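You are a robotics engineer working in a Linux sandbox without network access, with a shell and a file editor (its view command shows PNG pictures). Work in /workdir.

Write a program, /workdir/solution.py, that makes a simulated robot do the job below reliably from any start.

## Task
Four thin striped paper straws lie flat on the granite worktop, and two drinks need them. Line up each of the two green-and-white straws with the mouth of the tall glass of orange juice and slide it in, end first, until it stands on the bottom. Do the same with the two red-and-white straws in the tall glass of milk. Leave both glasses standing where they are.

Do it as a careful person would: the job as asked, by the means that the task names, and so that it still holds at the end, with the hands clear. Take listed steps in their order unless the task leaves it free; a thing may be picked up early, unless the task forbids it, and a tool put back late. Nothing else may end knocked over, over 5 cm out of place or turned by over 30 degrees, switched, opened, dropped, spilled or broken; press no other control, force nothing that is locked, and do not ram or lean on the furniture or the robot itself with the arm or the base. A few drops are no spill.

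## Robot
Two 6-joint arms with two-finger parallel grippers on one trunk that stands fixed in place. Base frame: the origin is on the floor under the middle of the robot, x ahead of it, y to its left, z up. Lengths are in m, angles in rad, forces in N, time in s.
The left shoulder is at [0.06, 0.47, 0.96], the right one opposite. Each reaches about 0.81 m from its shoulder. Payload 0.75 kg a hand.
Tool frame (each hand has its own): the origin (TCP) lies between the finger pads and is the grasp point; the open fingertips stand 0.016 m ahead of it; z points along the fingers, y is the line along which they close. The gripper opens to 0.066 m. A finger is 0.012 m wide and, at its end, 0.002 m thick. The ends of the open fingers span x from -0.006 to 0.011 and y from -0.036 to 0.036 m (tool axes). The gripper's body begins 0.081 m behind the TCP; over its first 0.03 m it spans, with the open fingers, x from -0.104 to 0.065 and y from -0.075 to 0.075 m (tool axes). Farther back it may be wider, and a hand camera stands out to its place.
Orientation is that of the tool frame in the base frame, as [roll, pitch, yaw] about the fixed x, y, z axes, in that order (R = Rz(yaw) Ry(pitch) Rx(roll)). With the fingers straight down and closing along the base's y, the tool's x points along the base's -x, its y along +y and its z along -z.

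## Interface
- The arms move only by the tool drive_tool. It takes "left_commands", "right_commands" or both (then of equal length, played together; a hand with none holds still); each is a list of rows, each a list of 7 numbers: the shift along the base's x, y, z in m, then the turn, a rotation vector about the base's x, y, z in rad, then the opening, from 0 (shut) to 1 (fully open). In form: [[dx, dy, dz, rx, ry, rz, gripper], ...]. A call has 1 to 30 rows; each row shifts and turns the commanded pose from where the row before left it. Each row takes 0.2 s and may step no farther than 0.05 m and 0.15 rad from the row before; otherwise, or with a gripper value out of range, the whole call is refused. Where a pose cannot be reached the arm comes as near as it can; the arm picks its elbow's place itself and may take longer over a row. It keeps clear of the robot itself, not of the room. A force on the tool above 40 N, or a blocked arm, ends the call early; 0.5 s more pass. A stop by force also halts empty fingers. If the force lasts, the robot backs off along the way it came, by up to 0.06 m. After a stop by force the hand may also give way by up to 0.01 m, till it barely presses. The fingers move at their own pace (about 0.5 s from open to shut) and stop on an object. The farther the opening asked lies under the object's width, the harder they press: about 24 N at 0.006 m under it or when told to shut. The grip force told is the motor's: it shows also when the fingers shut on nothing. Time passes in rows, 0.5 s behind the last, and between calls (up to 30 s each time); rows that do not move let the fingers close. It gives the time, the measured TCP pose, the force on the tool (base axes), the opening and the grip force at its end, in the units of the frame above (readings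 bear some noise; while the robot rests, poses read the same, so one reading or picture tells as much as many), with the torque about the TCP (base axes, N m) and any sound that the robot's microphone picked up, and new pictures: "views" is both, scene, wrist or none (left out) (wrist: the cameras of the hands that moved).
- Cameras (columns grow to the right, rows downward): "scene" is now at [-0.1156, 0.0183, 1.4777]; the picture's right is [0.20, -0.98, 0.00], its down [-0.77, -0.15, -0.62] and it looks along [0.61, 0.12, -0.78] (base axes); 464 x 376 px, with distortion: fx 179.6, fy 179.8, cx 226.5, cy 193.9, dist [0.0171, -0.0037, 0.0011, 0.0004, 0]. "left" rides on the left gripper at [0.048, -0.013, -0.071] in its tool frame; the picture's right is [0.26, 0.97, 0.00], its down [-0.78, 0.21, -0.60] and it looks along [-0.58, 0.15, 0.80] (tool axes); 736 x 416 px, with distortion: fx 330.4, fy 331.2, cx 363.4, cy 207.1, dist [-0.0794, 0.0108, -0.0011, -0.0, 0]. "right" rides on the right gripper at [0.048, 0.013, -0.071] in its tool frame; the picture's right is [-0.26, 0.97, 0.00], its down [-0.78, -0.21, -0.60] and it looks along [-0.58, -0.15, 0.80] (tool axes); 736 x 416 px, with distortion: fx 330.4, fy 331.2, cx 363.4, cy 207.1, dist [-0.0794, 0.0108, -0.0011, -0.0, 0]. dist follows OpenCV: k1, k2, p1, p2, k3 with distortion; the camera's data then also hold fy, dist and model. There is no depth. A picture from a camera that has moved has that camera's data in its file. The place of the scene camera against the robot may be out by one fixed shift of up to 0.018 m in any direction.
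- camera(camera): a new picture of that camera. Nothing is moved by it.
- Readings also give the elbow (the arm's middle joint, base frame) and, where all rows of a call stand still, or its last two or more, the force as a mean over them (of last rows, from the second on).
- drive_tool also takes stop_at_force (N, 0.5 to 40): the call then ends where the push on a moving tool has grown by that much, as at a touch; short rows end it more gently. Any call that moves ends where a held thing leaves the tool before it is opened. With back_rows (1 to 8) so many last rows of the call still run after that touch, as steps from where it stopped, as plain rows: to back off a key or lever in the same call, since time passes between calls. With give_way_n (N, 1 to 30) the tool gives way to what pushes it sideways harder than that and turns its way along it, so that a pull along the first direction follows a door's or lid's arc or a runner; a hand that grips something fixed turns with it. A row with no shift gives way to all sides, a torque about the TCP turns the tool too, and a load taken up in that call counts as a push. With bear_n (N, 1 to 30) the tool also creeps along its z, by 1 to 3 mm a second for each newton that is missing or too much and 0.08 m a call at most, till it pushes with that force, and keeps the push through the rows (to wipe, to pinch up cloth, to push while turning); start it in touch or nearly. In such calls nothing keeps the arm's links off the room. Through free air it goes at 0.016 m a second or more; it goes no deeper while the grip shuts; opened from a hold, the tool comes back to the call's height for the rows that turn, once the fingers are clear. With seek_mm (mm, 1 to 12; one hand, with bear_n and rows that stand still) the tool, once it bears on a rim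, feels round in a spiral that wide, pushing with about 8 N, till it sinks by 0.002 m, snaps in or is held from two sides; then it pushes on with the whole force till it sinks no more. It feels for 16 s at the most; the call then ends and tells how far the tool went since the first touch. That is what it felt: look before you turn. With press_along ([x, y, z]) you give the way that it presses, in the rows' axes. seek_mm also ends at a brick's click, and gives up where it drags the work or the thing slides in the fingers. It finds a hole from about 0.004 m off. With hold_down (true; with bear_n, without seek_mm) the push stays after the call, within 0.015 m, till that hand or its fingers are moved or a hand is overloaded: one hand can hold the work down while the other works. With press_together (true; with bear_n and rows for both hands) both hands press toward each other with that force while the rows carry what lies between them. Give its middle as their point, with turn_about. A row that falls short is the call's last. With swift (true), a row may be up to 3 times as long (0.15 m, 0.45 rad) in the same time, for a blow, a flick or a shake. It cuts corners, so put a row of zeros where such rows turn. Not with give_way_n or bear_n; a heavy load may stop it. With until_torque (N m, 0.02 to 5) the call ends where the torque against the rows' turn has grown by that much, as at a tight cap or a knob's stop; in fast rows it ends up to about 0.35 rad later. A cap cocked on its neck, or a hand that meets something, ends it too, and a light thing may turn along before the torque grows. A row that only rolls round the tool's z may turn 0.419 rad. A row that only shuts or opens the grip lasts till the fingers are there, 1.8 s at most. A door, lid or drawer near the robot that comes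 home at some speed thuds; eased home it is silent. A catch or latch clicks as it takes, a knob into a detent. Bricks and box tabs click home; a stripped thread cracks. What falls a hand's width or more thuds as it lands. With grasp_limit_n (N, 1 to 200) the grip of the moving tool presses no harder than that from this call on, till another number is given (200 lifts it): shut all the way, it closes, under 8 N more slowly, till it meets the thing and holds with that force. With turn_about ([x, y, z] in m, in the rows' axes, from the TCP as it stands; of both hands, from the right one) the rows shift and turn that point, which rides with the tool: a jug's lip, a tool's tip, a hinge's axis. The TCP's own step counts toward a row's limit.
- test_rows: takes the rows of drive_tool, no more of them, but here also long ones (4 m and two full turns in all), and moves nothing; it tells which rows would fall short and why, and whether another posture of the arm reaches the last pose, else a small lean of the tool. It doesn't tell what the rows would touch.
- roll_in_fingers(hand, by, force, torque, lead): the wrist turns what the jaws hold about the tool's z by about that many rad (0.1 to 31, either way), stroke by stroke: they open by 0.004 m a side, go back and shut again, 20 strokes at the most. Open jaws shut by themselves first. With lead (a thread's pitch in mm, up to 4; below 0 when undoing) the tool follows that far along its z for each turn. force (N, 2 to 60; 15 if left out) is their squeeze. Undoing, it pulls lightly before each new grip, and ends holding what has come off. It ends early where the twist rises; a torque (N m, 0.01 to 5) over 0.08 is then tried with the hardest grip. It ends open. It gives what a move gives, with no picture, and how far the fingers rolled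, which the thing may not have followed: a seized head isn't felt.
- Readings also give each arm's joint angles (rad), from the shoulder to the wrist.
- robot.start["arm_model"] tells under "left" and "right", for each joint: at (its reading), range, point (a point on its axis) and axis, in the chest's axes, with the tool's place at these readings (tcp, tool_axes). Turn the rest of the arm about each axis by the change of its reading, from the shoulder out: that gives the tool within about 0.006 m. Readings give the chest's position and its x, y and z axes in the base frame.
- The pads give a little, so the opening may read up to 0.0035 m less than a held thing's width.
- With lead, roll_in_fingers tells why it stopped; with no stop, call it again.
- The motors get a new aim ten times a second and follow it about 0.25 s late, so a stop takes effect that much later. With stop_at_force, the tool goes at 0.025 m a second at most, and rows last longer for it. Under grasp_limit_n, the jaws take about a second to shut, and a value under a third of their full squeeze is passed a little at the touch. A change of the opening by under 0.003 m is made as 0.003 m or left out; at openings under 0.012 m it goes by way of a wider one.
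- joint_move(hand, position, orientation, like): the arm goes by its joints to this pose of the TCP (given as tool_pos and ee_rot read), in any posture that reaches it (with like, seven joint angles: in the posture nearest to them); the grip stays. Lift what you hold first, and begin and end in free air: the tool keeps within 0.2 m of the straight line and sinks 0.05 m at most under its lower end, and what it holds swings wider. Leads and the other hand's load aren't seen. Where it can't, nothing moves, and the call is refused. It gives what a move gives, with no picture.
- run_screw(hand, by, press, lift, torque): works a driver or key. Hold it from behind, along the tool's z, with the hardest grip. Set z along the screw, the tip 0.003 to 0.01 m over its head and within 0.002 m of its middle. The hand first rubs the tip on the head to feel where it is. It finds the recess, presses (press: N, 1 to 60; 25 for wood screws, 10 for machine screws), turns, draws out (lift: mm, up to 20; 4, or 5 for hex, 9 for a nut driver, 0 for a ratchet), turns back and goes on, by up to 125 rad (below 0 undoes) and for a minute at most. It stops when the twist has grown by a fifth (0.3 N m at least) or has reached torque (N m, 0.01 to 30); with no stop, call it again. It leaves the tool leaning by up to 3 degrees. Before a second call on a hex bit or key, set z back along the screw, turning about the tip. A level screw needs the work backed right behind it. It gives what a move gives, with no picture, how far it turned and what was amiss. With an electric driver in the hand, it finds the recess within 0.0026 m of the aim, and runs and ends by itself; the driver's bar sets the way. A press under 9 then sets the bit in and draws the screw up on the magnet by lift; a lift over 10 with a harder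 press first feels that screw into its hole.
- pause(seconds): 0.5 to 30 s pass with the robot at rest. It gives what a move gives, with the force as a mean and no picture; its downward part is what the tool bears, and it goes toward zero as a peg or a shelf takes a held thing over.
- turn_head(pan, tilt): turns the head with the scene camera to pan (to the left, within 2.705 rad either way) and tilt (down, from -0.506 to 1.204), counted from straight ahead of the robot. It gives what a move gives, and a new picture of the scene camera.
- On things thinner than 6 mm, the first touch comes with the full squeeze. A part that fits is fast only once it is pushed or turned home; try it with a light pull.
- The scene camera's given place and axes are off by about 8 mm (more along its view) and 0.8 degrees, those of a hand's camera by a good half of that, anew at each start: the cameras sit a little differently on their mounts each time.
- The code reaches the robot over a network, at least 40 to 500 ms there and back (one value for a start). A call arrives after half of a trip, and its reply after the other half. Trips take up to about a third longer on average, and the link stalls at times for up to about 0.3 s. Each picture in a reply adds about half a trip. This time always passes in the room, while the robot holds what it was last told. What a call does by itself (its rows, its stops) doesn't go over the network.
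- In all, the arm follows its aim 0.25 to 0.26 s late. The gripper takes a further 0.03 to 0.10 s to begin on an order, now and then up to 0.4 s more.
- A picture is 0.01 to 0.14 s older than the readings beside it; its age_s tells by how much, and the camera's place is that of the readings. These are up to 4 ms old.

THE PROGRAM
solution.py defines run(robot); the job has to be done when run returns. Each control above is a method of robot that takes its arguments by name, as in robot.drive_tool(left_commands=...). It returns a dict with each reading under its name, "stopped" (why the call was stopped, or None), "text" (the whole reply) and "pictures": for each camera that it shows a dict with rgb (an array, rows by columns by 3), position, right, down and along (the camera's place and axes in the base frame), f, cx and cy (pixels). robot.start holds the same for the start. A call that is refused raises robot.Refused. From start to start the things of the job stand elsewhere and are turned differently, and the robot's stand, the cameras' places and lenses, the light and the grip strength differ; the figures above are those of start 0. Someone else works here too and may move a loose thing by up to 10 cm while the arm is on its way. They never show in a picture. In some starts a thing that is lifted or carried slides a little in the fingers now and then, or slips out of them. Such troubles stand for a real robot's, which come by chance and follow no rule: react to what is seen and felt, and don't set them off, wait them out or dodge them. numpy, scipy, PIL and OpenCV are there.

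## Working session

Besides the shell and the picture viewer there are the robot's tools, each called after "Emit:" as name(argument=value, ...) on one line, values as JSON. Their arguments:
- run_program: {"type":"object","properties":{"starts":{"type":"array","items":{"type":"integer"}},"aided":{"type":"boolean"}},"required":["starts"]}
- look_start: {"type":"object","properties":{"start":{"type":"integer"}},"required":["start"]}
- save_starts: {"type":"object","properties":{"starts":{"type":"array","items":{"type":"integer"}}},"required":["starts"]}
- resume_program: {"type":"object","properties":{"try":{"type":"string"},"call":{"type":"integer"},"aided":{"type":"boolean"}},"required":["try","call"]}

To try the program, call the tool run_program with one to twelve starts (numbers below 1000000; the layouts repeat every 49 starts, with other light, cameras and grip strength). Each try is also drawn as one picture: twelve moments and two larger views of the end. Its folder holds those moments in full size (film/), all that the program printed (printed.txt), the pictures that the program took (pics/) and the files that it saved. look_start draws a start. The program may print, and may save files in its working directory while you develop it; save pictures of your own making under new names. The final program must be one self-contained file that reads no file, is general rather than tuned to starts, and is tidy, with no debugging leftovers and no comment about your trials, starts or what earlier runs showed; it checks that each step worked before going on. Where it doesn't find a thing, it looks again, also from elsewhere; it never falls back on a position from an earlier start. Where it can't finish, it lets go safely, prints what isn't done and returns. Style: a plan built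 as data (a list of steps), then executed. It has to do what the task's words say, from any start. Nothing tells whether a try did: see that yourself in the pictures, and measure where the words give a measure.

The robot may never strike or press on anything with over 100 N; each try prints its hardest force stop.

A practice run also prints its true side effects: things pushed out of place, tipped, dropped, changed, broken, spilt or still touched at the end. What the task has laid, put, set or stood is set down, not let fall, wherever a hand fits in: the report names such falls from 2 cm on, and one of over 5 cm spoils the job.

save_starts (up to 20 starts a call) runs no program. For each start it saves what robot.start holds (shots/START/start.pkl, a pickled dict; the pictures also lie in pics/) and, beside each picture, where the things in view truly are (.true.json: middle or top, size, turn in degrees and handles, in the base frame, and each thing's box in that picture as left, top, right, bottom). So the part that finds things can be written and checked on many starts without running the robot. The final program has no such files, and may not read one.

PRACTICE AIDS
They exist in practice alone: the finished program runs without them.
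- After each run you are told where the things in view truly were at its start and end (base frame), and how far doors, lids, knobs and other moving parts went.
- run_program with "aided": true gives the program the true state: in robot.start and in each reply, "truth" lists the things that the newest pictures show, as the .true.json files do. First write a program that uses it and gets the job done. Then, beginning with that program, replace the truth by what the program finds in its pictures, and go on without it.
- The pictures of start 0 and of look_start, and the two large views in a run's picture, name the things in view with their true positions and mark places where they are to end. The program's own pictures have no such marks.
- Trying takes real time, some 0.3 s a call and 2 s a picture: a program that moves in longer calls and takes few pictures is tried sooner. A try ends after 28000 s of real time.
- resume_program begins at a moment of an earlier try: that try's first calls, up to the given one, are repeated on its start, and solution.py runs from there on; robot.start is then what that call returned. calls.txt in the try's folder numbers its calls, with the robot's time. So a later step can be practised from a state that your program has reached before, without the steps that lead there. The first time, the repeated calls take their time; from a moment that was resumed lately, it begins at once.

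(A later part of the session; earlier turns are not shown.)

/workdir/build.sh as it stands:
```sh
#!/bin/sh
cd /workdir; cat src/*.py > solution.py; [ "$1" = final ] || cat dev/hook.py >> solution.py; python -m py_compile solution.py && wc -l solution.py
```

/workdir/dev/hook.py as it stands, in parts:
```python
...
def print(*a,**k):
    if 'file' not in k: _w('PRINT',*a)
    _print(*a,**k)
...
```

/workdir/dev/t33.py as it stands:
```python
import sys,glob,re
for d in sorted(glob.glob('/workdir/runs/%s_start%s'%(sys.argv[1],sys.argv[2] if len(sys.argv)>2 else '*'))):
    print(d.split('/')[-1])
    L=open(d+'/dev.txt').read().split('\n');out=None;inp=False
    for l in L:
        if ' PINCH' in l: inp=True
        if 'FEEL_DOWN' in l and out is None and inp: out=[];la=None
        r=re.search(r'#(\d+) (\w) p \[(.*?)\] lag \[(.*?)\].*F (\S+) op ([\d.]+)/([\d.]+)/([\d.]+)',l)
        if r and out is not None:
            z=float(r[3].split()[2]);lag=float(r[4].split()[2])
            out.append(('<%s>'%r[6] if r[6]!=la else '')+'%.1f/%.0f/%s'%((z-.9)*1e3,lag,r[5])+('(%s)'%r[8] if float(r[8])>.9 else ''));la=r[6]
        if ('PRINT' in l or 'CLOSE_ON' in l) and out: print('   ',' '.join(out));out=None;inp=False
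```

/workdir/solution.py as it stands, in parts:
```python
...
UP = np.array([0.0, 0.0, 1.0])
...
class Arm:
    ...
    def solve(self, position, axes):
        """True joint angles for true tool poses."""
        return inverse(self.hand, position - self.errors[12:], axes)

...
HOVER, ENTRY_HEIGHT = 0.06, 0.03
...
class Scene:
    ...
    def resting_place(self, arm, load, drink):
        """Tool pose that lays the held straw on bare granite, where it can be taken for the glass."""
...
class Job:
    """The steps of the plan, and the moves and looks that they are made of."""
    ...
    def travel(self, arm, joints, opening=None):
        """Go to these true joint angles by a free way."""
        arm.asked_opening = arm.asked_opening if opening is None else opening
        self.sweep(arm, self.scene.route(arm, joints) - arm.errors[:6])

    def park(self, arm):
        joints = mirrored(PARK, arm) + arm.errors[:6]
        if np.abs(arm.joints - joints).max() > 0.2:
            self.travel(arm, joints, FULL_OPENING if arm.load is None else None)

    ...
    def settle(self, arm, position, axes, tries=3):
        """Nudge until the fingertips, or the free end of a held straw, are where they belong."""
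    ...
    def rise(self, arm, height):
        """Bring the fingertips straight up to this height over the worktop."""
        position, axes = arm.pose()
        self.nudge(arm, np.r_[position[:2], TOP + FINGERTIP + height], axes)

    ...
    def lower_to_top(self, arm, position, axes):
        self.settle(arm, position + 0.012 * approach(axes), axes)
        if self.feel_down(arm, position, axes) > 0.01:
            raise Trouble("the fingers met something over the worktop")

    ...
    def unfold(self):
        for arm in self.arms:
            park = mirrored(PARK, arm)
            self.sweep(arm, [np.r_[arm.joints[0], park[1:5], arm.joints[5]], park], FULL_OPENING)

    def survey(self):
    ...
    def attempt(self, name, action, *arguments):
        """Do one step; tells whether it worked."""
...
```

```bash
cd /workdir; cat dev/closings.py; for s in 13 15 16 17; do python dev/closings.py 030 $s; python dev/t33.py 030 $s; grep "grasp (" runs/030_start$s/dev.txt | cut -c1-150; done
```

```text
import re,sys,glob
for f in sorted(glob.glob('/workdir/runs/%s_start%s/dev.txt'%(sys.argv[1],sys.argv[2] if len(sys.argv)>2 else '*'))):
    L=open(f).read().split('\n');print(f.split('/')[-2])
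    for i,l in enumerate(L):
        if 'CLOSE_ON_STRAW' in l:
            t=[x for x in L[i-4:i] if 'touch at' in x];out=[];z=None;last=None;end=''
            y=[re.search(r'op ([\d.]+)/([\d.]+)/([\d.]+)',m) for m in L[i-5:i]];y=[(float(r[2]),r[3]) for r in y if r];y=y[-1] if y else None
            for m in L[i+1:]:
                if 'PRINT' in m: end=m.split(':',1)[1][-60:-40] if 'left the tool' in m else m.split(':',1)[1][:40]
                if 'REPLY' in m: continue
                if ' #' not in m and 'miss' not in m or 'PRINT' in m: break
                r=re.search(r'#(\d+) (\w) p \[(.*?)\].*F (\S+) op ([\d.]+)/([\d.]+)/([\d.]+)',m)
                if r and float(r[5])>=10: y=float(r[6]),r[7]
                if r and float(r[5])<10:
                    if z and float(r[3].split()[2])>float(z[2])+.003 and '^' not in out: out.append('^')
                    a=float(r[5]);pre=''
                    if y: pre='[%.1f%s>%.1f]'%(y[0],'' if float(y[1])<.5 else '/'+y[1],2*(y[0]+round((a+12)/2-y[0]))-12);y=None
                    out.append(('%s:'%r[5] if r[5]!=last else '')+pre+'%s/%s'%(r[6],r[7]));z=z or (r[1],r[2],r[3].split()[2],r[4]);last=r[5]
            if z: print('  ',' '.join(z),'T%.1f'%(1e3*float(t[-1].split()[-1])) if t else '','n%d'%len(out),' '.join(out[-9:]),end)
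030_start13
   43 l 0.9143 16 T-1.3 n11 [12.5>5.0]6.4/2.8 [12.8>5.6]6.4/2.0 [13.0>6.0]7.5/4.6 [13.4>4.8]6.6/4.4 [12.1>6.2]7.9/4.5 [12.3>4.6]5.9/2.8 ^ 5.3/1.4 5.3/2.1 
   109 l 0.9156 6 T0.5 n4 5.6:[13.4/0.6>4.8]5.5/1.5 ^ 5.5/2.1 5.5/1.3 
   154 r 0.9144 9 T-1.4 n11 [13.0>6.0]7.0/2.8 [12.5>5.0]6.2/1.7 [13.2>6.4]7.0/2.0 [12.1>6.2]6.6/1.8 [12.8>5.6]6.4/2.4 [13.4>4.8]5.7/2.0 ^ 5.5/1.5 5.5/1.2 
   213 r 0.915 9 T-1.0 n19 [12.3>4.6]5.3/0.6 [12.8>5.6]6.8/2.8 [12.8>5.6]5.9/1.6 [12.3>4.6]5.5/2.1 [12.5>5.0]5.5/0.2 [13.0>4.0]5.1/2.7 ^ 4.4/1.0 4.4/1.1 
030_start13
    <26.0>23.5/1/7 20.8/2/8 16.6/1/7 14.5/3/13 14.5/6/23(4.0) 14.7/10/28(4.7) 14.6/3/11(1.6) <13.0>14.3/2/14(3.9)
    <26.0>25.0/-2/6 22.0/-1/7 18.2/-1/6 16.9/1/11 16.8/4/18(2.0) 16.7/8/17(1.8) 16.7/1/8(1.2) <13.0>16.1/0/7 16.1/4/8 16.1/7/13 16.1/0/7
    <26.0>23.2/-2/7 19.7/-2/6 16.0/-2/6 14.6/0/13 14.6/4/14 14.6/7/20(2.2) 14.6/0/5 <13.0>14.5/0/7(2.9)
    <26.0>20.9/-4/-0 17.0/-5/6 15.1/-2/8 14.9/2/18 15.0/5/19 15.1/-2/0 <13.0>15.0/-2/10(1.2)
  61.5    grasp ('left', np.float64(0.0), array([0.3313, 0.2297, 0.916 ]), array([ 0., -0., -1.]), [[0.022, -0.0, 0.013], [-0.175, -0.0, 0.013]])
 134.5    grasp ('left', np.float64(0.76), array([0.4971, 0.1756, 0.9153]), array([ 0.1383, -0.1726, -0.9752]), [[0.0217, 0.0, 0.0165], [-0.1723, 0.0,
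 193.0    grasp ('right', np.float64(0.0), array([ 0.3971, -0.1234,  0.916 ]), array([ 0.,  0., -1.]), [[0.022, -0.0, 0.013], [-0.175, -0.0, 0.013]])
 267.4    grasp ('right', np.float64(0.0), array([ 0.4981, -0.2016,  0.916 ]), array([ 0., -0., -1.]), [[0.022, -0.0, 0.013], [-0.175, -0.0, 0.013]])
030_start15
   43 l 0.9147 5 T-1.5 n38 [12.7>5.4]5.5/0.0 [12.5>5.0]4.9/0.1 [13.0>4.0]4.2/0.8 [13.3>4.6]4.4/0.2 [13.4>4.8]4.8/0.1 [12.7>5.4]4.2/1.3 ^ 4.2/1.1 4.2/1.2 
   159 l 0.915 5 T-0.7 n6 5.6:[12.7>5.4]5.6/0.0 [12.6>5.2]5.5/1.1 [13.5>5.0]5.5/1.5 ^ 5.5/1.7 5.5/1.2 
   209 r 0.9143 4 T-1.5 n6 5.6:[13.8/2.5>5.6]6.1/1.7 [12.2>6.4]6.8/1.0 [12.3>4.6]5.5/2.0 ^ 5.5/1.1 5.5/1.6 
   257 r 0.9151 13 T-0.7 n4 5.6:[13.3>6.6]5.7/3.3 ^ 5.5/2.6 5.5/2.4 
030_start15
    <26.0>22.6/-1/5 20.2/-0/7 15.8/-1/6 14.5/1/12 14.5/5/17(1.2) 14.5/8/21(1.0) 14.5/1/2 <13.0>14.6/1/8(3.7)
    <26.0>24.6/-5/-2 19.9/-6/5 16.2/-6/9 16.1/-3/14 16.1/1/17 16.2/-6/1 <13.0>16.1/-6/1 15.5/-3/2 15.3/-0/2 15.3/-7/8
    <26.0>24.6/-2/5 21.5/-2/7 17.8/-2/7 14.4/-2/10 14.5/2/17(2.0) 14.5/6/10(1.1) 14.5/-2/5 <13.0>14.3/-2/7(2.5)
    <26.0>24.5/-3/5 21.5/-2/6 16.8/-3/5 15.5/-1/5 15.4/2/14 15.3/6/14 15.4/-1/8 <13.0>15.2/-1/5
  68.4    grasp ('left', np.float64(0.0), array([0.3466, 0.1354, 0.916 ]), array([ 0.,  0., -1.]), [[0.022, 0.0, 0.013], [-0.175, 0.0, 0.013]])
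 219.0    grasp ('left', np.float64(0.49), array([0.4861, 0.1277, 0.9159]), array([-0.0202, -0.1377, -0.9903]), [[0.022, -0.0, 0.013], [-0.175, -0.0, 
 293.0    grasp ('right', np.float64(0.0), array([ 0.27  , -0.0428,  0.916 ]), array([-0., -0., -1.]), [[0.022, -0.0, 0.013], [-0.175, -0.0, 0.013]])
 368.8    grasp ('right', np.float64(0.0), array([ 0.4758, -0.2567,  0.916 ]), array([ 0., -0., -1.]), [[0.022, -0.0, 0.013], [-0.175, -0.0, 0.013]])
030_start16
   42 l 0.9165 9 T0.6 n17 4.9:[11.9>5.8]5.8/0.0 [12.2>4.4]4.7/0.7 [12.1>4.2]4.1/0.2 4.3:[12.6>5.2]5.2/0.5 [12.6>5.2]5.6/0.9 [13.0>4.0]4.1/1.5 ^ 4.1/1.0 4.1/0.7 
   116 l 0.9159 2 T0.4 n5 5.6:[12.8>5.6]5.8/0.1 [12.4>4.8]5.6/1.9 ^ 5.4/1.7 5.4/2.0 
   164 r 0.9146 8 T-1.6 n8 5.6:[13.1/1.4>6.2]6.8/1.8 [13.1/0.8>6.2]6.5/1.0 [13.1>6.2]6.7/1.9 [12.6>5.2]5.8/2.1 [12.4>4.8]5.6/1.9 ^ 5.4/0.9 5.4/1.6 
   219 r 0.9157 7 T-0.4 n4 5.6:[13.3/1.4>6.6]5.6/2.9 ^ 5.6/1.9 5.6/1.8 
030_start16
    <26.0>23.7/0/7 20.3/0/6 16.7/-0/11 16.7/4/16(1.2) 16.6/7/23(1.3) 16.7/-0/4 <13.0>16.5/-0/8(2.7)
    <26.0>24.5/-0/7 21.1/-0/6 17.2/0/10 17.1/4/16 17.1/7/20(1.4) 17.1/0/10 <13.0>16.5/-1/9 16.4/3/14 16.4/6/21(2.0) 16.5/-1/4
    <26.0>23.9/-2/7 18.0/-4/-1 16.7/-2/4 14.5/-1/11 14.5/3/16 14.4/6/9 14.6/-1/3 <13.0>14.6/-1/2(1.4)
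    <26.0>23.6/2/7 18.9/0/6 15.8/1/5 15.6/4/13 15.6/8/22(2.9) 15.7/1/3 <13.0>15.7/1/2(1.4)
  61.5    grasp ('left', np.float64(0.0), array([0.3262, 0.1677, 0.916 ]), array([ 0., -0., -1.]), [[0.022, 0.0, 0.013], [-0.175, 0.0, 0.013]])
 143.1    grasp ('left', np.float64(1.07), array([0.4556, 0.2387, 0.9159]), array([ 0.1314,  0.046 , -0.9903]), [[0.022, 0.0, 0.013], [-0.175, 0.0, 0.
 204.1    grasp ('right', np.float64(0.0), array([ 0.4994, -0.2735,  0.916 ]), array([ 0.,  0., -1.]), [[0.022, -0.0, 0.013], [-0.175, -0.0, 0.013]])
 280.2    grasp ('right', np.float64(0.0), array([ 0.2672, -0.1845,  0.916 ]), array([-0., -0., -1.]), [[0.022, -0.0, 0.013], [-0.175, -0.0, 0.013]])
030_start17
   43 l 0.9126 5 T-3.3 n8 5.6:[13.9/0.7>5.8]5.9/1.6 [12.1>6.2]6.5/0.3 [13.0>6.0]6.5/1.1 [11.8>5.6]5.9/0.2 [12.4>4.8]5.9/2.8 ^ 5.3/0.8 5.3/1.0 
   100 l 0.9107 9 T-5.2 n40 [12.4>4.8]5.9/2.6 [11.8>5.6]7.4/2.5 [12.4>4.8]5.6/1.4 [11.8>5.6]6.2/1.1 [12.1>6.2]7.7/2.6 [11.8>5.6]6.2/1.8 [12.1>6.2]6.8/2.1 [11.8>5.6]6.2/1.5 [12.4>4.8]7.4/1.9  the fingers missed the straw
   201 l 0.9171 -0 T1.7 n4 5.6:[12.4>4.8]5.6/1.7 ^ 5.3/2.0 5.3/2.3 
   248 l 0.9157 9 T-0.3 n7 5.6:[13.3/1.5>6.6]7.1/1.6 [13.0>6.0]4.7/16.8 ^ 5.3/0.0 5.3/0.0 5.3/0.0 5.3/0.1 
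   283 r 0.9149 6 T-0.9 n34 [12.1>6.2]7.1/1.7 [12.1>6.2]7.7/2.4 [12.4>4.8]5.6/1.4 [11.8>5.6]6.5/1.9 [12.1>6.2]7.1/1.6 [12.4>4.8]5.6/1.9 ^ 5.3/0.9 5.3/1.8 
   391 l 0.9162 6 T0.1 n4 5.6:[13.3>6.6]5.6/2.2 ^ 5.0/1.2 5.0/1.2 
030_start17
    <26.0>21.1/-5/-2 15.8/-2/6 13.0/-1/6 12.7/2/17(1.0) 12.7/5/19 12.7/-2/2 <13.0>12.6/-2/2
    <26.0>26.1/-2/6 23.5/-1/6 19.5/-2/7 16.2/-2/6 13.1/-1/5 10.7/0/13 10.7/4/17 10.8/7/21(1.3) 10.6/-0/8 <13.0>10.7/0/12(4.2)
    <26.0>23.1/-8/-3 19.6/-7/6 19.5/-3/8 19.4/0/14 19.7/-6/3 <13.0>19.5/-7/2 17.9/-4/13 17.9/-0/8 17.8/3/16 17.9/-4/-0
    <26.0>22.1/-3/4 18.7/-3/5 15.7/-2/14 15.7/2/16 15.7/6/15 15.8/-2/2 <13.0>15.7/-2/12(1.5)
    <26.0>22.1/-2/2 19.8/-0/7 16.6/0/6 15.1/2/15(1.3) 15.0/6/19(2.0) 15.1/9/22(1.8) 15.1/2/6 <13.0>14.9/2/12(4.3)
    <26.0>24.7/-2/6 18.3/-5/6 16.2/-2/11 16.2/1/14 16.1/4/19(1.1) 16.1/-2/5 <13.0>16.1/-2/12
  66.7    grasp ('left', np.float64(0.0), array([0.4025, 0.2074, 0.916 ]), array([ 0., -0., -1.]), [[0.022, 0.0, 0.013], [-0.175, 0.0, 0.013]])
 143.1    grasp ('left', np.float64(0.0), array([0.4762, 0.2605, 0.916 ]), array([-0.,  0., -1.]), [[0.022, 0.0, 0.013], [-0.175, 0.0, 0.013]])
 257.9    grasp ('left', np.float64(3.02), array([0.4667, 0.1032, 0.9155]), array([ 0.2565,  0.3321, -0.9077]), [[0.0208, 0.0, 0.0062], [-0.1643, 0.0,
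 336.5    grasp ('left', np.float64(0.0), array([0.3705, 0.0758, 0.916 ]), array([-0., -0., -1.]), [[0.022, 0.0, 0.013], [-0.175, 0.0, 0.013]])
 377.0    grasp ('right', np.float64(0.44), array([ 0.5   , -0.2386,  0.916 ]), array([-0., -0., -1.]), [[0.022, -0.0, 0.013], [-0.175, -0.0, 0.013]])
 508.1    grasp ('left', np.float64(3.0), array([0.3705, 0.0758, 0.916 ]), array([-0., -0., -1.]), [[0.022, 0.0, 0.013], [-0.175, 0.0, 0.013]])
```

```bash
cd /workdir; cat dev/exp_dent.py; ls runs | head -80 | tr '\n' ' '; grep -l "broken" runs/*/* 2>/dev/null | head -30; ls runs/030_start13
```

```text
_SER=[]
def _series(self,arm):
    out=[];bad=0
    for floor in (5.3,5.1,4.9,4.7,4.5,4.3,4.1,3.9):
        for i in range(9):
            y=arm.opening*1e3
            self.grip(arm,(floor+1)/1e3);x,f=arm.opening*1e3,arm.squeeze
            if f>.6 or x<5.6:
                self.grip(arm,(floor+1)/1e3);f=(f+arm.squeeze)/2
            out.append((floor,y,x,f))
            self.grip(arm,.013)
            if x<5.15 and f<.5: bad+=1
            if bad>1: break
        if bad>1: break
    p,R=arm.pose()
    _SER.append((arm.hand,self.load_colour,p,R,out));_pk.dump(_SER,open('ser.pkl','wb'))
    self.grip(arm,PINCH_OPENING);self.rise(arm,HOVER+.02);self.picture(arm)
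    raise Trouble('series done')
Job.close_on_straw=_series
NEAR_OPENING=.013
def _run(robot):
    job=Job(robot);job.unfold()
    for a in job.arms:
        job.grip(a,0.);print('shut',a.hand,a.opening,a.squeeze);job.grip(a,FULL_OPENING)
    job.survey()
    for colour in DRINKS:
        for straw in list(job.scene.lying[colour]):
            try:
                job.withdraw()
                g=job.scene.best_grasp([straw],DRINKS[colour],job.arms)
                if g: job.pinch(g,colour)
            except Trouble as t:
                print(colour,t)
                job.attempt('r','recover')
004_start0 005_start0 006_start0 007_start0 008_start0 009_start0 010_start1 010_start15 010_start21 010_start27 010_start42 010_start8 011_start0 011_start18 011_start5 012_start18 013_start5 014_start5 015_start5 016_start5 017_start5 018_start5 019_start5 020_start5 021_start5 022_start5 023_start0 023_start1 023_start18 023_start21 023_start22 023_start27 023_start28 023_start31 023_start40 023_start44 023_start5 023_start8 024_start1 024_start21 024_start22 024_start28 024_start31 024_start40 024_start5 024_start8 025_start28 025_start40 025_start8 026_start21 026_start28 026_start31 026_start40 026_start5 026_start8 027_start1 027_start31 028_start1 028_start2 028_start3 028_start31 028_start4 028_start40 028_start6 028_start8 029_start10 029_start31 029_start4 029_start40 029_start6 029_start7 029_start8 029_start9 030_start11 030_start12 030_start13 030_start14 030_start15 030_start16 030_start17 calls.txt
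dev.txt
film
film.png
log.pkl
pics
printed.txt
solution.py
```

```bash
cd /workdir; sed -i "s/' '.join(out\[-9:\])/' '.join(out[-int(sys.argv[3]) if len(sys.argv)>3 else -9:])/" dev/closings.py; python dev/closings.py 030 13 50 | sed -n 5p; python dev/closings.py 030 15 50 | sed -n 2p;  python dev/closings.py 030 16 50 | sed -n 2p; python dev/closings.py 030 17 50 | sed -n 3,5p; echo; python dev/closings.py 030 | awk '{print $1,$2,$3,$5,$6,$(NF-1),$NF}' | tr '\n' ';'; echo;  python dev/closings.py 029 | awk '{print $1,$2,$3,$5,$6,$(NF-1),$NF}' | tr '\n' ';'; cat dev/grip.py | head -40
```

```text
   213 r 0.915 9 T-1.0 n19 5.6:[13.0/1.2>6.0]5.1/0.1 [12.8>5.6]6.2/0.7 [13.0>6.0]6.8/1.9 [12.5>5.0]5.5/0.1 [13.2>6.4]4.6/0.0 4.8:[12.3>4.6]5.3/1.1 [13.0>4.0]5.7/0.0 [12.3>4.6]5.1/0.3 [13.0>4.0]5.7/0.1 [12.3>4.6]4.6/0.1 [12.3>4.6]5.3/0.6 [12.8>5.6]6.8/2.8 [12.8>5.6]5.9/1.6 [12.3>4.6]5.5/2.1 [12.5>5.0]5.5/0.2 [13.0>4.0]5.1/2.7 ^ 4.4/1.0 4.4/1.1 
   43 l 0.9147 5 T-1.5 n38 5.6:[13.9/3.7>5.8]6.5/0.3 [13.4>4.8]4.9/0.2 5.1:[12.9>5.8]5.7/0.0 [12.7>5.4]5.5/0.0 [13.4>4.8]4.9/0.1 [12.9>5.8]5.7/0.2 [12.7>5.4]5.5/0.0 [13.5>5.0]4.9/0.0 [13.0>6.0]5.9/0.1 [12.9>5.8]5.9/0.0 [12.7>5.4]5.7/0.1 [12.7>5.4]5.3/0.1 [13.3>4.6]4.7/0.1 [12.7>5.4]5.3/0.1 [13.3>4.6]4.7/0.1 [12.7>5.4]5.5/0.1 [13.4>4.8]4.7/0.0 [12.7>5.4]5.5/0.0 [13.4>4.8]4.8/0.1 [12.7>5.4]5.6/0.0 [12.6>5.2]5.2/0.0 [13.3>4.6]4.6/0.0 [13.5>5.0]4.9/0.1 [13.0>6.0]5.9/0.0 [12.9>5.8]5.9/0.0 [12.7>5.4]5.6/0.1 [12.6>5.2]5.2/0.1 [13.3>4.6]4.4/0.0 4.6:[13.4>4.8]4.8/0.1 [12.7>5.4]5.5/0.0 [12.5>5.0]4.9/0.1 [13.0>4.0]4.2/0.8 [13.3>4.6]4.4/0.2 [13.4>4.8]4.8/0.1 [12.7>5.4]4.2/1.3 ^ 4.2/1.1 4.2/1.2 
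   42 l 0.9165 9 T0.6 n17 5.6:[13.9/2.7>5.8]5.9/0.1 [12.4>4.8]5.0/0.6 [12.4>4.8]5.2/0.3 [12.4>4.8]5.0/0.1 [12.4>4.8]4.9/0.5 [12.2>6.4]6.7/0.7 [12.1>6.2]5.9/0.0 [12.4>4.8]4.7/0.0 4.9:[11.9>5.8]5.8/0.0 [12.2>4.4]4.7/0.7 [12.1>4.2]4.1/0.2 4.3:[12.6>5.2]5.2/0.5 [12.6>5.2]5.6/0.9 [13.0>4.0]4.1/1.5 ^ 4.1/1.0 4.1/0.7 
   100 l 0.9107 9 T-5.2 n40 5.6:[14.9/4.2>5.8]7.1/2.9 [12.4>4.8]6.5/2.8 [11.2>6.4]8.1/3.2 [11.5>5.0]6.2/2.5 [12.4>4.8]5.9/2.4 [11.5>5.0]6.5/3.2 [11.8>5.6]7.1/3.5 [12.1>6.2]6.8/1.7 [11.8>5.6]6.5/1.2 [11.8>5.6]6.8/3.2 [12.1>6.2]6.8/1.7 [11.8>5.6]6.5/1.6 [11.5>5.0]6.2/2.5 [11.8>5.6]7.1/2.5 [12.1>6.2]6.8/2.2 [11.5>5.0]6.8/3.1 [12.1>6.2]7.4/3.1 [12.4>4.8]5.6/1.3 [11.8>5.6]6.5/2.0 [11.2>6.4]8.1/3.5 [12.4>4.8]6.2/2.9 [12.1>6.2]7.1/1.4 [12.1>6.2]7.7/2.5 [11.8>5.6]5.9/1.6 [12.1>6.2]7.1/1.8 [12.1>6.2]7.7/2.7 [12.4>4.8]5.9/2.0 [11.8>5.6]6.5/1.7 [12.4>4.8]5.9/1.8 [11.8>5.6]7.4/3.8 [11.8>5.6]7.4/2.8 [12.4>4.8]5.9/2.6 [11.8>5.6]7.4/2.5 [12.4>4.8]5.6/1.4 [11.8>5.6]6.2/1.1 [12.1>6.2]7.7/2.6 [11.8>5.6]6.2/1.8 [12.1>6.2]6.8/2.1 [11.8>5.6]6.2/1.5 [12.4>4.8]7.4/1.9  the fingers missed the straw
   201 l 0.9171 -0 T1.7 n4 5.6:[12.4>4.8]5.6/1.7 ^ 5.3/2.0 5.3/2.3 
   248 l 0.9157 9 T-0.3 n7 5.6:[13.3/1.5>6.6]7.1/1.6 [13.0>6.0]4.7/16.8 ^ 5.3/0.0 5.3/0.0 5.3/0.0 5.3/0.1 

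030_start11     030_start11 030_start11;41 l 0.9172 T1.3 n8 5.5/1.0 5.5/0.7;97 l 0.916 T-0.2 n7 5.5/1.1 5.5/1.1;150 r 0.9152 T-0.7 n6 5.5/0.9 5.5/1.4;202 r 0.9171 T1.3 n5 5.5/1.5 5.5/1.5;030_start12     030_start12 030_start12;42 l 0.916 T-0.2 n10 5.4/1.2 5.4/0.3;100 l 0.9171 T1.1 n6 5.7/1.6 5.7/1.8;152 r 0.9156 T-0.5 n10 5.4/1.2 5.4/1.1;212 r 0.9152 T-0.9 n8 5.4/1.2 5.4/1.1;030_start13     030_start13 030_start13;43 l 0.9143 T-1.3 n11 5.3/1.4 5.3/2.1;109 l 0.9156 T0.5 n4 5.5/2.1 5.5/1.3;154 r 0.9144 T-1.4 n11 5.5/1.5 5.5/1.2;213 r 0.915 T-1.0 n19 4.4/1.0 4.4/1.1;030_start14     030_start14 030_start14;41 l 0.9162 T-0.1 n4 5.4/2.5 5.4/2.2;90 l 0.9172 T1.4 n11 5.4/2.0 5.4/2.4;151 l 0.9146 T-1.3 n7 5.4/1.9 5.4/1.6;204 r 0.9163 T0.2 n4 5.4/2.5 5.4/2.4;030_start15     030_start15 030_start15;43 l 0.9147 T-1.5 n38 4.2/1.1 4.2/1.2;159 l 0.915 T-0.7 n6 5.5/1.7 5.5/1.2;209 r 0.9143 T-1.5 n6 5.5/1.1 5.5/1.6;257 r 0.9151 T-0.7 n4 5.5/2.6 5.5/2.4;030_start16     030_start16 030_start16;42 l 0.9165 T0.6 n17 4.1/1.0 4.1/0.7;116 l 0.9159 T0.4 n5 5.4/1.7 5.4/2.0;164 r 0.9146 T-1.6 n8 5.4/0.9 5.4/1.6;219 r 0.9157 T-0.4 n4 5.6/1.9 5.6/1.8;030_start17     030_start17 030_start17;43 l 0.9126 T-3.3 n8 5.3/0.8 5.3/1.0;100 l 0.9107 T-5.2 n40 the straw;201 l 0.9171 T1.7 n4 5.3/2.0 5.3/2.3;248 l 0.9157 T-0.3 n7 5.3/0.0 5.3/0.1;283 r 0.9149 T-0.9 n34 5.3/0.9 5.3/1.8;391 l 0.9162 T0.1 n4 5.0/1.2 5.0/1.2;030_start18     030_start18 030_start18;44 l 0.9155 T-0.6 n6 5.3/1.7 5.3/2.2;97 l 0.9137 T-2.2 n6 5.3/1.2 5.3/1.1;145 r 0.9145 T-1.6 n8 5.3/1.9 5.3/1.6;200 r 0.9154 T-0.8 n5 5.3/1.3 5.3/1.5;030_start19     030_start19 030_start19;46 l 0.9148 T-1.0 n6 5.4/1.3 5.4/2.1;96 l 0.9144 T-1.5 n11 5.4/1.9 5.4/2.0;157 r 0.915 T-1.0 n10 5.4/2.2 5.4/1.9;216 r 0.9153 T-0.9 n6 5.4/1.1 5.4/0.7;030_start20     030_start20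 030_start20;42 l 0.914 T-2.1 n5 5.4/1.7 5.4/1.1;90 l 0.9156 T-0.4 n5 5.2/1.8 5.2/2.2;142 r 0.9163 T0.6 n4 5.6/1.8 5.6/2.1;186 r 0.9168 T1.1 n9 5.2/1.7 5.2/1.9;
029_start10     029_start10 029_start10;45 l 0.915 T-0.8 n4 5.4/2.3 5.4/2.6;88 l 0.9135 T-2.2 n5 5.4/1.3 5.4/1.7;136 r 0.9161 T0.4 n6 5.4/1.4 5.4/1.4;188 r 0.9163 T0.7 n7 5.4/0.9 5.4/1.0;029_start31     029_start31 029_start31;44 l 0.9154 T-0.5 n1 tool; th;64 l 0.9158 T0.4 n6 5.3/1.5 5.3/1.5;114 l 0.9154 T0.2 n24 5.6/2.4 5.6/2.4;199 r 0.9155 T-0.4 n5 5.3/1.9 5.3/1.7;245 r 0.9155 T-0.6 n4 5.6/2.1 5.6/2.1;029_start4     029_start4 029_start4;44 l 0.9155 T-0.4 n4 5.4/1.1 5.4/1.1;93 l 0.9164 T-0.2 n7 5.4/1.3 5.4/1.7;147 r 0.917 T1.0 n4 5.4/1.8 5.4/2.3;195 r 0.9167 T1.0 n8 5.4/0.8 5.4/0.9;029_start40     029_start40 029_start40;41 l 0.9138 T-1.7 n4 5.6/2.7 5.6/1.8;85 l 0.9153 T-0.1 n4 5.6/2.5 5.6/2.0;133 r 0.9144 T-1.5 n7 5.6/0.7 5.6/0.1;186 r 0.9175 T1.5 n8 5.3/1.4 5.3/1.6;029_start6     029_start6 029_start6;44 l 0.914 T-1.9 n7 5.3/2.2 5.3/2.1;101 l 0.9152 T-0.4 n4 5.3/2.3 5.3/2.5;147 r 0.9137 T-2.3 n4 5.3/1.0 5.3/1.0;194 r 0.9144 T-1.7 n4 5.3/1.9 5.3/1.7;029_start7     029_start7 029_start7;44 l 0.9142 T-1.6 n4 5.4/1.0 5.4/1.1;94 l 0.915 T-0.8 n4 5.4/1.6 5.4/1.7;141 r 0.9161 T0.1 n7 5.4/0.8 5.4/1.3;192 r 0.9172 T1.4 n11 4.5/1.8 4.5/1.6;029_start8     029_start8 029_start8;43 l 0.9169 T0.9 n5 5.4/1.6 5.4/1.6;91 l 0.9159 T-0.2 n5 5.4/1.4 5.4/1.6;142 r 0.9156 T-0.3 n5 5.4/2.4 5.4/1.3;193 r 0.9209 T5.0 n21 the fing;246 r 0.9212 T4.8 n12 5.1/1.6 5.1/0.9;029_start9     029_start9 029_start9;42 l 0.9163 T0.3 n5 5.4/1.7 5.4/1.0;92 l 0.9151 T-0.4 n9 5.6/1.8 5.6/1.3;155 r 0.9172 T1.0 n4 5.6/2.3 5.6/2.3;201 r 0.9143 T-1.6 n4 5.6/2.2 5.6/2.3;import pickle,sys,numpy as np
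for d in sys.argv[1:]:
    EV,_=pickle.load(open(d+'/log.pkl','rb'));print(d);last={}
    for i,(n,kw,r) in enumerate(EV):
        if n!='drive_tool': continue
        h=[k for k in kw if k.endswith('commands')][0].split('_')[0];g=kw[h+'_commands'][-1][-1]
        if g==0 and last.get(h)!=0: print('\n ',i,h,np.round(r[h+'_tool_pos'][:2],2),end=': ')
        if g==0: print('%.1f/%.0f'%(r[h+'_opening']*1e3,r[h+'_grasp_force']),end=' ')
        last[h]=g
    print()
```

```bash
cd /workdir/dev; cat > t39.py <<'EOF'
import pickle,sys,glob,numpy as np
rows=[]
for d in sorted(sum([glob.glob('/workdir/runs/%s_start*'%r) for r in sys.argv[1:]],[])):
    EV,_=pickle.load(open(d+'/log.pkl','rb'));last={};t=0;prev=None;out=[]
    for i,(n,kw,r) in enumerate(EV):
        if 't' not in r: prev=None;continue
        if n=='drive_tool':
            h=[k for k in kw if k.endswith('commands')][0].split('_')[0];R=np.array(kw[h+'_commands']);g=round(R[-1,-1]*66,1)
            if prev and len(R)==1 and abs(R[0,:6]).max()==0 and last.get(h)!=g:
                rows.append((d.split('/')[-1],i,last.get(h),g,r['t']-prev['t'],prev[h+'_opening']*1e3,prev[h+'_grasp_force'],r[h+'_opening']*1e3,r[h+'_grasp_force']))
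            last[h]=g
        prev=r
import collections
for run in sorted({x[0] for x in rows}):
    X=[x for x in rows if x[0]==run];med=np.median([x[4] for x in X if x[3]<7])
    print(run,'med %.1f'%med,'n',sum(x[3]<7 for x in X),' | '.join('#%d %s>%s %.1fs %.1f/%.1f>%.1f/%.1f'%x[1:] for x in X if x[3]<14 and x[4]>med+(.35 if x[2]<14 else .5)))
EOF
python t39.py 028 029 030
```

```text
028_start1 med 1.1 n 12 #95 5.6>13.0 2.0s 5.8/1.7>12.6/0.0 | #97 5.6>13.0 1.8s 5.4/0.5>13.3/0.1 | #101 5.6>13.0 1.7s 6.5/0.0>12.2/0.0
028_start2 med 1.0 n 12 #44 5.6>13.0 1.8s 5.8/0.6>12.8/0.1 | #96 5.6>13.0 1.4s 6.6/0.5>13.4/0.1 | #149 5.6>13.0 1.9s 5.8/0.7>12.6/0.0 | #151 5.6>13.0 1.5s 5.4/1.0>13.4/0.0 | #200 5.6>13.0 1.7s 6.3/0.9>13.1/0.0 | #202 5.6>13.0 1.4s 6.1/0.0>13.3/0.0 | #204 5.6>13.0 1.4s 6.5/0.0>13.4/0.0
028_start3 med 1.1 n 18 #43 13.0>5.6 5.8s 13.9/3.2>5.9/0.5 | #163 13.0>5.6 1.7s 13.5/1.3>5.5/2.2 | #238 13.0>5.6 5.7s 12.9/0.2>6.1/1.0
028_start31 med 1.0 n 25 #42 13.0>5.6 5.5s 12.9/0.3>5.9/0.4 | #99 13.0>5.6 1.5s 12.3/0.2>5.3/0.0
028_start4 med 1.0 n 9 #43 5.6>13.0 2.2s 6.6/2.6>12.6/0.0 | #98 13.0>5.6 5.7s 12.9/0.0>6.0/0.5
028_start40 med 1.1 n 25 
028_start6 med 1.0 n 28 #101 13.0>5.6 5.6s 12.9/0.0>5.9/0.1
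028_start8 med 1.1 n 13 #44 5.6>13.0 1.9s 5.8/0.6>13.0/1.1
029_start10 med 0.9 n 9 #189 5.6>13.0 1.4s 5.8/2.2>12.6/0.0 | #191 5.6>13.0 1.6s 5.6/0.5>12.6/0.2
029_start31 med 1.0 n 28 
029_start4 med 1.0 n 11 
029_start40 med 1.1 n 11 
029_start6 med 1.0 n 7 
029_start7 med 1.0 n 14 #192 13.0>5.6 1.7s 13.2/0.0>4.8/0.1
029_start8 med 1.0 n 31 #44 5.6>13.0 1.8s 7.2/4.0>13.4/0.6 | #203 13.0>5.6 5.6s 12.0/0.0>5.8/0.1
029_start9 med 1.2 n 10 
030_start11 med 1.0 n 13 #98 5.6>13.0 1.5s 5.8/1.3>12.8/0.1 | #100 5.6>13.0 1.5s 5.8/0.1>12.8/0.0 | #102 5.6>13.0 1.5s 5.5/0.5>12.5/0.0 | #203 5.6>13.0 2.3s 8.1/5.1>13.3/0.1
030_start12 med 1.1 n 21 #43 5.6>13.0 1.9s 6.9/3.3>13.5/0.1 | #45 5.6>13.0 1.5s 5.4/0.8>13.5/0.0 | #101 5.6>13.0 1.9s 5.4/0.8>13.2/0.0
030_start13 med 1.0 n 33 #213 13.0>5.6 1.7s 13.0/1.2>5.1/0.1
030_start14 med 1.0 n 14 #95 5.6>13.0 1.8s 6.5/2.7>13.2/0.1
030_start15 med 1.2 n 42 #43 13.0>5.6 1.7s 13.9/3.7>6.5/0.3 | #44 5.6>13.0 2.0s 6.5/0.3>13.4/0.1 | #96 5.1>13.0 1.6s 5.2/0.1>13.3/0.1
030_start16 med 1.0 n 22 #42 13.0>5.6 1.6s 13.9/2.7>5.9/0.1
030_start17 med 1.1 n 80 #291 13.0>5.6 1.8s 11.5/0.0>5.3/0.1
030_start18 med 1.3 n 13 #45 5.6>13.0 2.0s 6.7/2.1>13.2/0.2 | #98 5.6>13.0 2.2s 6.2/2.9>12.6/0.1 | #100 5.6>13.0 1.7s 5.6/0.3>12.6/0.0 | #146 5.6>13.0 2.1s 7.8/4.8>12.9/0.1 | #201 5.6>13.0 2.1s 6.4/3.4>12.6/0.1
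030_start19 med 1.2 n 21 
030_start20 med 1.2 n 11 #189 5.6>13.0 1.8s 6.1/0.0>13.3/0.1 | #191 5.6>13.0 1.6s 6.7/1.0>12.8/0.0 | #195 5.6>13.0 2.1s 5.4/1.0>13.3/0.1
```

```bash
cd /workdir; cat > dev/exp_grip2.py <<'EOF'

def _run(robot):
    job=Job(robot);job.unfold();job.survey()
    arm=job.arms[0];job.park(job.arms[1])
    def cycles(n):
        for i in range(n):
            for w in (.026,.013,.0056,.013,.0056):
                job.attempt('x','grip',arm,w)
    cycles(50)
    load=np.array([[0.022,0,0.013],[-0.175,0,0.013]])
    p,R=job.scene.resting_place(arm,load,'juice')
    for k in range(10):
        job.travel(arm,arm.solve(p+HOVER*UP,R),.026)
        job.settle(arm,p+.03*UP,R);job.lower_to_top(arm,p,R)
        cycles(6)
        job.rise(arm,HOVER)
EOF
./build.sh; cat dev/exp_grip2.py >> solution.py
```

```text
1595 solution.py
```

Emit:
run_program(starts=[13,15,16,17], aided=true)

```text
start 13: the program ran to its end; ended at 684 s after 690 calls; force stops 0; side effects: none; picture: runs/031_start13/film.png
truly, at the start (base frame, m): paper straw middle [0.5, 0.25, 0.903], turned -90.0 degrees; glass top [0.556, 0.076, 0.914], turned -18.0 degrees; paper straw middle [0.383, 0.287, 0.903], turned -130.0 degrees; paper straw middle [0.373, -0.053, 0.903], turned -73.0 degrees; glass top [0.598, -0.079, 0.914], turned 0.0 degrees; paper straw middle [0.57, -0.183, 0.903], turned 17.0 degrees; tall glass middle [0.556, 0.076, 0.975], turned -18.0 degrees; tall glass middle [0.598, -0.079, 0.975], turned 0.0 degrees; top island storage unit drawer middle [0.502, -0.12, 0.78], slid to 0.0 (shut 0.0, open 0.475); top island utensil unit drawer middle [0.502, 0.98, 0.78], slid to 0.0 (shut 0.0, open 0.475)
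truly, at the end (base frame, m): paper straw middle [0.5, 0.25, 0.903], turned -90.0 degrees; glass top [0.556, 0.076, 0.914], turned -18.0 degrees; paper straw middle [0.383, 0.287, 0.903], turned -130.0 degrees; paper straw middle [0.373, -0.053, 0.903], turned -73.0 degrees; glass top [0.598, -0.079, 0.914], turned 0.0 degrees; paper straw middle [0.57, -0.183, 0.903], turned 17.0 degrees; tall glass middle [0.556, 0.076, 0.975], turned -18.0 degrees; tall glass middle [0.598, -0.079, 0.975], turned 0.0 degrees; top island storage unit drawer middle [0.502, -0.12, 0.78], slid to 0.0 (shut 0.0, open 0.475); second island storage unit drawer middle [0.502, -0.12, 0.636], slid to 0.0 (shut 0.0, open 0.475); glass dish middle [0.806, 0.208, 0.934], turned -85.0 degrees; foot end of the peeled banana middle [0.688, 0.442, 0.942], turned 104.0 degrees; banana peel middle [0.682, 0.484, 0.936], turned -90.0 degrees
truly, parts that move: top island storage unit drawer slides from 0 (shut) to 475 (open) mm: 0 at the start, 0 to 0 on the way, 0 at the end; top island utensil unit drawer slides from 0 (shut) to 475 (open) mm: 0 at the start, 0 to 0 on the way, 0 at the end; dial turns from 0 (shut) to 355 (open) degrees: 0 at the start, 0 to 0 on the way, 0 at the end; kitchen scale tare button slides from 0 (shut) to 2 (open) mm: -0 at the start, -0 to -0 on the way, -0 at the end; peeler swivel turns from -30 (shut) to 30 (open) degrees: 18.7 at the start, 18.7 to 18.7 on the way, 18.7 at the end; second island storage unit drawer slides from 0 (shut) to 475 (open) mm: 0 at the start, 0 to 0 on the way, 0 at the end

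start 15: the program ran to its end; ended at 853 s after 690 calls; force stops 0; side effects: none; picture: runs/031_start15/film.png
truly, at the start (base frame, m): paper straw middle [0.566, 0.113, 0.903], turned -8.0 degrees; glass top [0.485, -0.009, 0.914], turned 16.0 degrees; paper straw middle [0.347, 0.211, 0.903], turned -88.0 degrees; paper straw middle [0.344, -0.083, 0.903], turned 152.0 degrees; glass top [0.664, -0.133, 0.914], turned 168.0 degrees; paper straw middle [0.556, -0.251, 0.903], turned 7.0 degrees; tall glass middle [0.485, -0.009, 0.975], turned 16.0 degrees; top island storage unit drawer middle [0.502, -0.17, 0.78], slid to 0.0 (shut 0.0, open 0.475); tall glass middle [0.664, -0.133, 0.975], turned 168.0 degrees; dial middle [0.61, -0.38, 0.948], turned to 0.0 degrees (shut 0.0, open 355.0); kitchen timer middle [0.61, -0.38, 0.917], turned -80.0 degrees; top island utensil unit drawer middle [0.502, 0.93, 0.78], slid to 0.0 (shut 0.0, open 0.475); mango middle [0.679, 0.952, 0.926], turned -21.0 degrees; carrot middle [0.769, 0.666, 0.914], turned 164.0 degrees
truly, at the end (base frame, m): paper straw middle [0.566, 0.113, 0.903], turned -8.0 degrees; glass top [0.485, -0.009, 0.914], turned 16.0 degrees; paper straw middle [0.347, 0.211, 0.903], turned -88.0 degrees; paper straw middle [0.344, -0.083, 0.903], turned 152.0 degrees; glass top [0.664, -0.133, 0.914], turned 168.0 degrees; paper straw middle [0.556, -0.251, 0.903], turned 7.0 degrees; tall glass middle [0.485, -0.009, 0.975], turned 16.0 degrees; top island storage unit drawer middle [0.502, -0.17, 0.78], slid to 0.0 (shut 0.0, open 0.475); tall glass middle [0.664, -0.133, 0.975], turned 168.0 degrees; vegetable peeler middle [0.757, 0.11, 0.943], turned -150.0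 degrees
truly, parts that move: top island storage unit drawer slides from 0 (shut) to 475 (open) mm: 0 at the start, 0 to 0 on the way, 0 at the end; dial turns from 0 (shut) to 355 (open) degrees: 0 at the start, 0 to 0 on the way, 0 at the end; top island utensil unit drawer slides from 0 (shut) to 475 (open) mm: 0 at the start, 0 to 0 on the way, 0 at the end; kitchen scale tare button slides from 0 (shut) to 2 (open) mm: -0 at the start, -0 to -0 on the way, -0 at the end; right island crockery cupboard door turns from 0 (shut) to 108 (open) degrees: 0 at the start, 0 to 0 on the way, 0 at the end; second island storage unit drawer slides from 0 (shut) to 475 (open) mm: 0 at the start, 0 to 0 on the way, 0 at the end

start 16: the program ran to its end; ended at 685 s after 685 calls; force stops 0; side effects: none; picture: runs/031_start16/film.png
truly, at the start (base frame, m): paper straw middle [0.431, 0.321, 0.903], turned -70.0 degrees; glass top [0.574, 0.208, 0.914], turned 53.0 degrees; paper straw middle [0.328, 0.253, 0.903], turned -90.0 degrees; paper straw middle [0.348, -0.186, 0.903], turned 175.0 degrees; glass top [0.625, -0.025, 0.914], turned -139.0 degrees; paper straw middle [0.429, -0.263, 0.903], turned -3.0 degrees; tall glass middle [0.574, 0.208, 0.975], turned 53.0 degrees; tall glass middle [0.625, -0.025, 0.975], turned -139.0 degrees; top island storage unit drawer middle [0.502, -0.12, 0.78], slid to 0.0 (shut 0.0, open 0.475); dial middle [0.61, -0.33, 0.948], turned to 0.0 degrees (shut 0.0, open 355.0); kitchen timer middle [0.61, -0.33, 0.917], turned -80.0 degrees
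truly, at the end (base frame, m): paper straw middle [0.431, 0.321, 0.903], turned -70.0 degrees; paper straw middle [0.328, 0.253, 0.903], turned -90.0 degrees; paper straw middle [0.348, -0.186, 0.903], turned 175.0 degrees; glass top [0.625, -0.025, 0.914], turned -139.0 degrees; paper straw middle [0.429, -0.263, 0.903], turned -3.0 degrees; tall glass middle [0.574, 0.208, 0.975], turned 53.0 degrees; tall glass middle [0.625, -0.025, 0.975], turned -139.0 degrees; top island storage unit drawer middle [0.502, -0.12, 0.78], slid to 0.0 (shut 0.0, open 0.475); second island storage unit drawer middle [0.502, -0.12, 0.636], slid to 0.0 (shut 0.0, open 0.475); vegetable peeler middle [0.757, 0.16, 0.943], turned -150.0 degrees
truly, parts that move: top island storage unit drawer slides from 0 (shut) to 475 (open) mm: 0 at the start, 0 to 0 on the way, 0 at the end; dial turns from 0 (shut) to 355 (open) degrees: 0 at the start, 0 to 0 on the way, 0 at the end; kitchen scale tare button slides from 0 (shut) to 2 (open) mm: -0 at the start, -0 to -0 on the way, -0 at the end; second island storage unit drawer slides from 0 (shut) to 475 (open) mm: 0 at the start, 0 to 0 on the way, 0 at the end

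start 17: the program ran to its end; ended at 795 s after 685 calls; force stops 0; side effects: none; picture: runs/031_start17/film.png
truly, at the start (base frame, m): paper straw middle [0.469, 0.192, 0.903], turned -92.0 degrees; glass top [0.562, 0.135, 0.914], turned 65.0 degrees; paper straw middle [0.417, 0.289, 0.903], turned -103.0 degrees; paper straw middle [0.381, 0.001, 0.903], turned 100.0 degrees; glass top [0.474, -0.077, 0.914], turned 43.0 degrees; paper straw middle [0.51, -0.307, 0.903], turned -82.0 degrees; tall glass middle [0.474, -0.077, 0.975], turned 43.0 degrees; tall glass middle [0.562, 0.135, 0.975], turned 65.0 degrees; top island storage unit drawer middle [0.502, -0.12, 0.78], slid to 0.0 (shut 0.0, open 0.475); dial middle [0.61, -0.33, 0.948], turned to 0.0 degrees (shut 0.0, open 355.0); kitchen timer middle [0.61, -0.33, 0.917], turned -80.0 degrees
truly, at the end (base frame, m): paper straw middle [0.469, 0.192, 0.903], turned -92.0 degrees; paper straw middle [0.417, 0.289, 0.903], turned -103.0 degrees; paper straw middle [0.381, 0.001, 0.903], turned 100.0 degrees; glass top [0.474, -0.077, 0.914], turned 43.0 degrees; paper straw middle [0.51, -0.307, 0.903], turned -82.0 degrees; tall glass middle [0.474, -0.077, 0.975], turned 43.0 degrees; tall glass middle [0.562, 0.135, 0.975], turned 65.0 degrees; top island storage unit drawer middle [0.502, -0.12, 0.78], slid to 0.0 (shut 0.0, open 0.475); second island storage unit drawer middle [0.502, -0.12, 0.636], slid to 0.0 (shut 0.0, open 0.475)
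truly, parts that move: top island storage unit drawer slides from 0 (shut) to 475 (open) mm: 0 at the start, 0 to 0 on the way, 0 at the end; dial turns from 0 (shut) to 355 (open) degrees: 0 at the start, 0 to 0 on the way, 0 at the end; kitchen scale tare button slides from 0 (shut) to 2 (open) mm: -0 at the start, -0 to -0 on the way, -0 at the end; second island storage unit drawer slides from 0 (shut) to 475 (open) mm: 0 at the start, 0 to 0 on the way, 0 at the end
```

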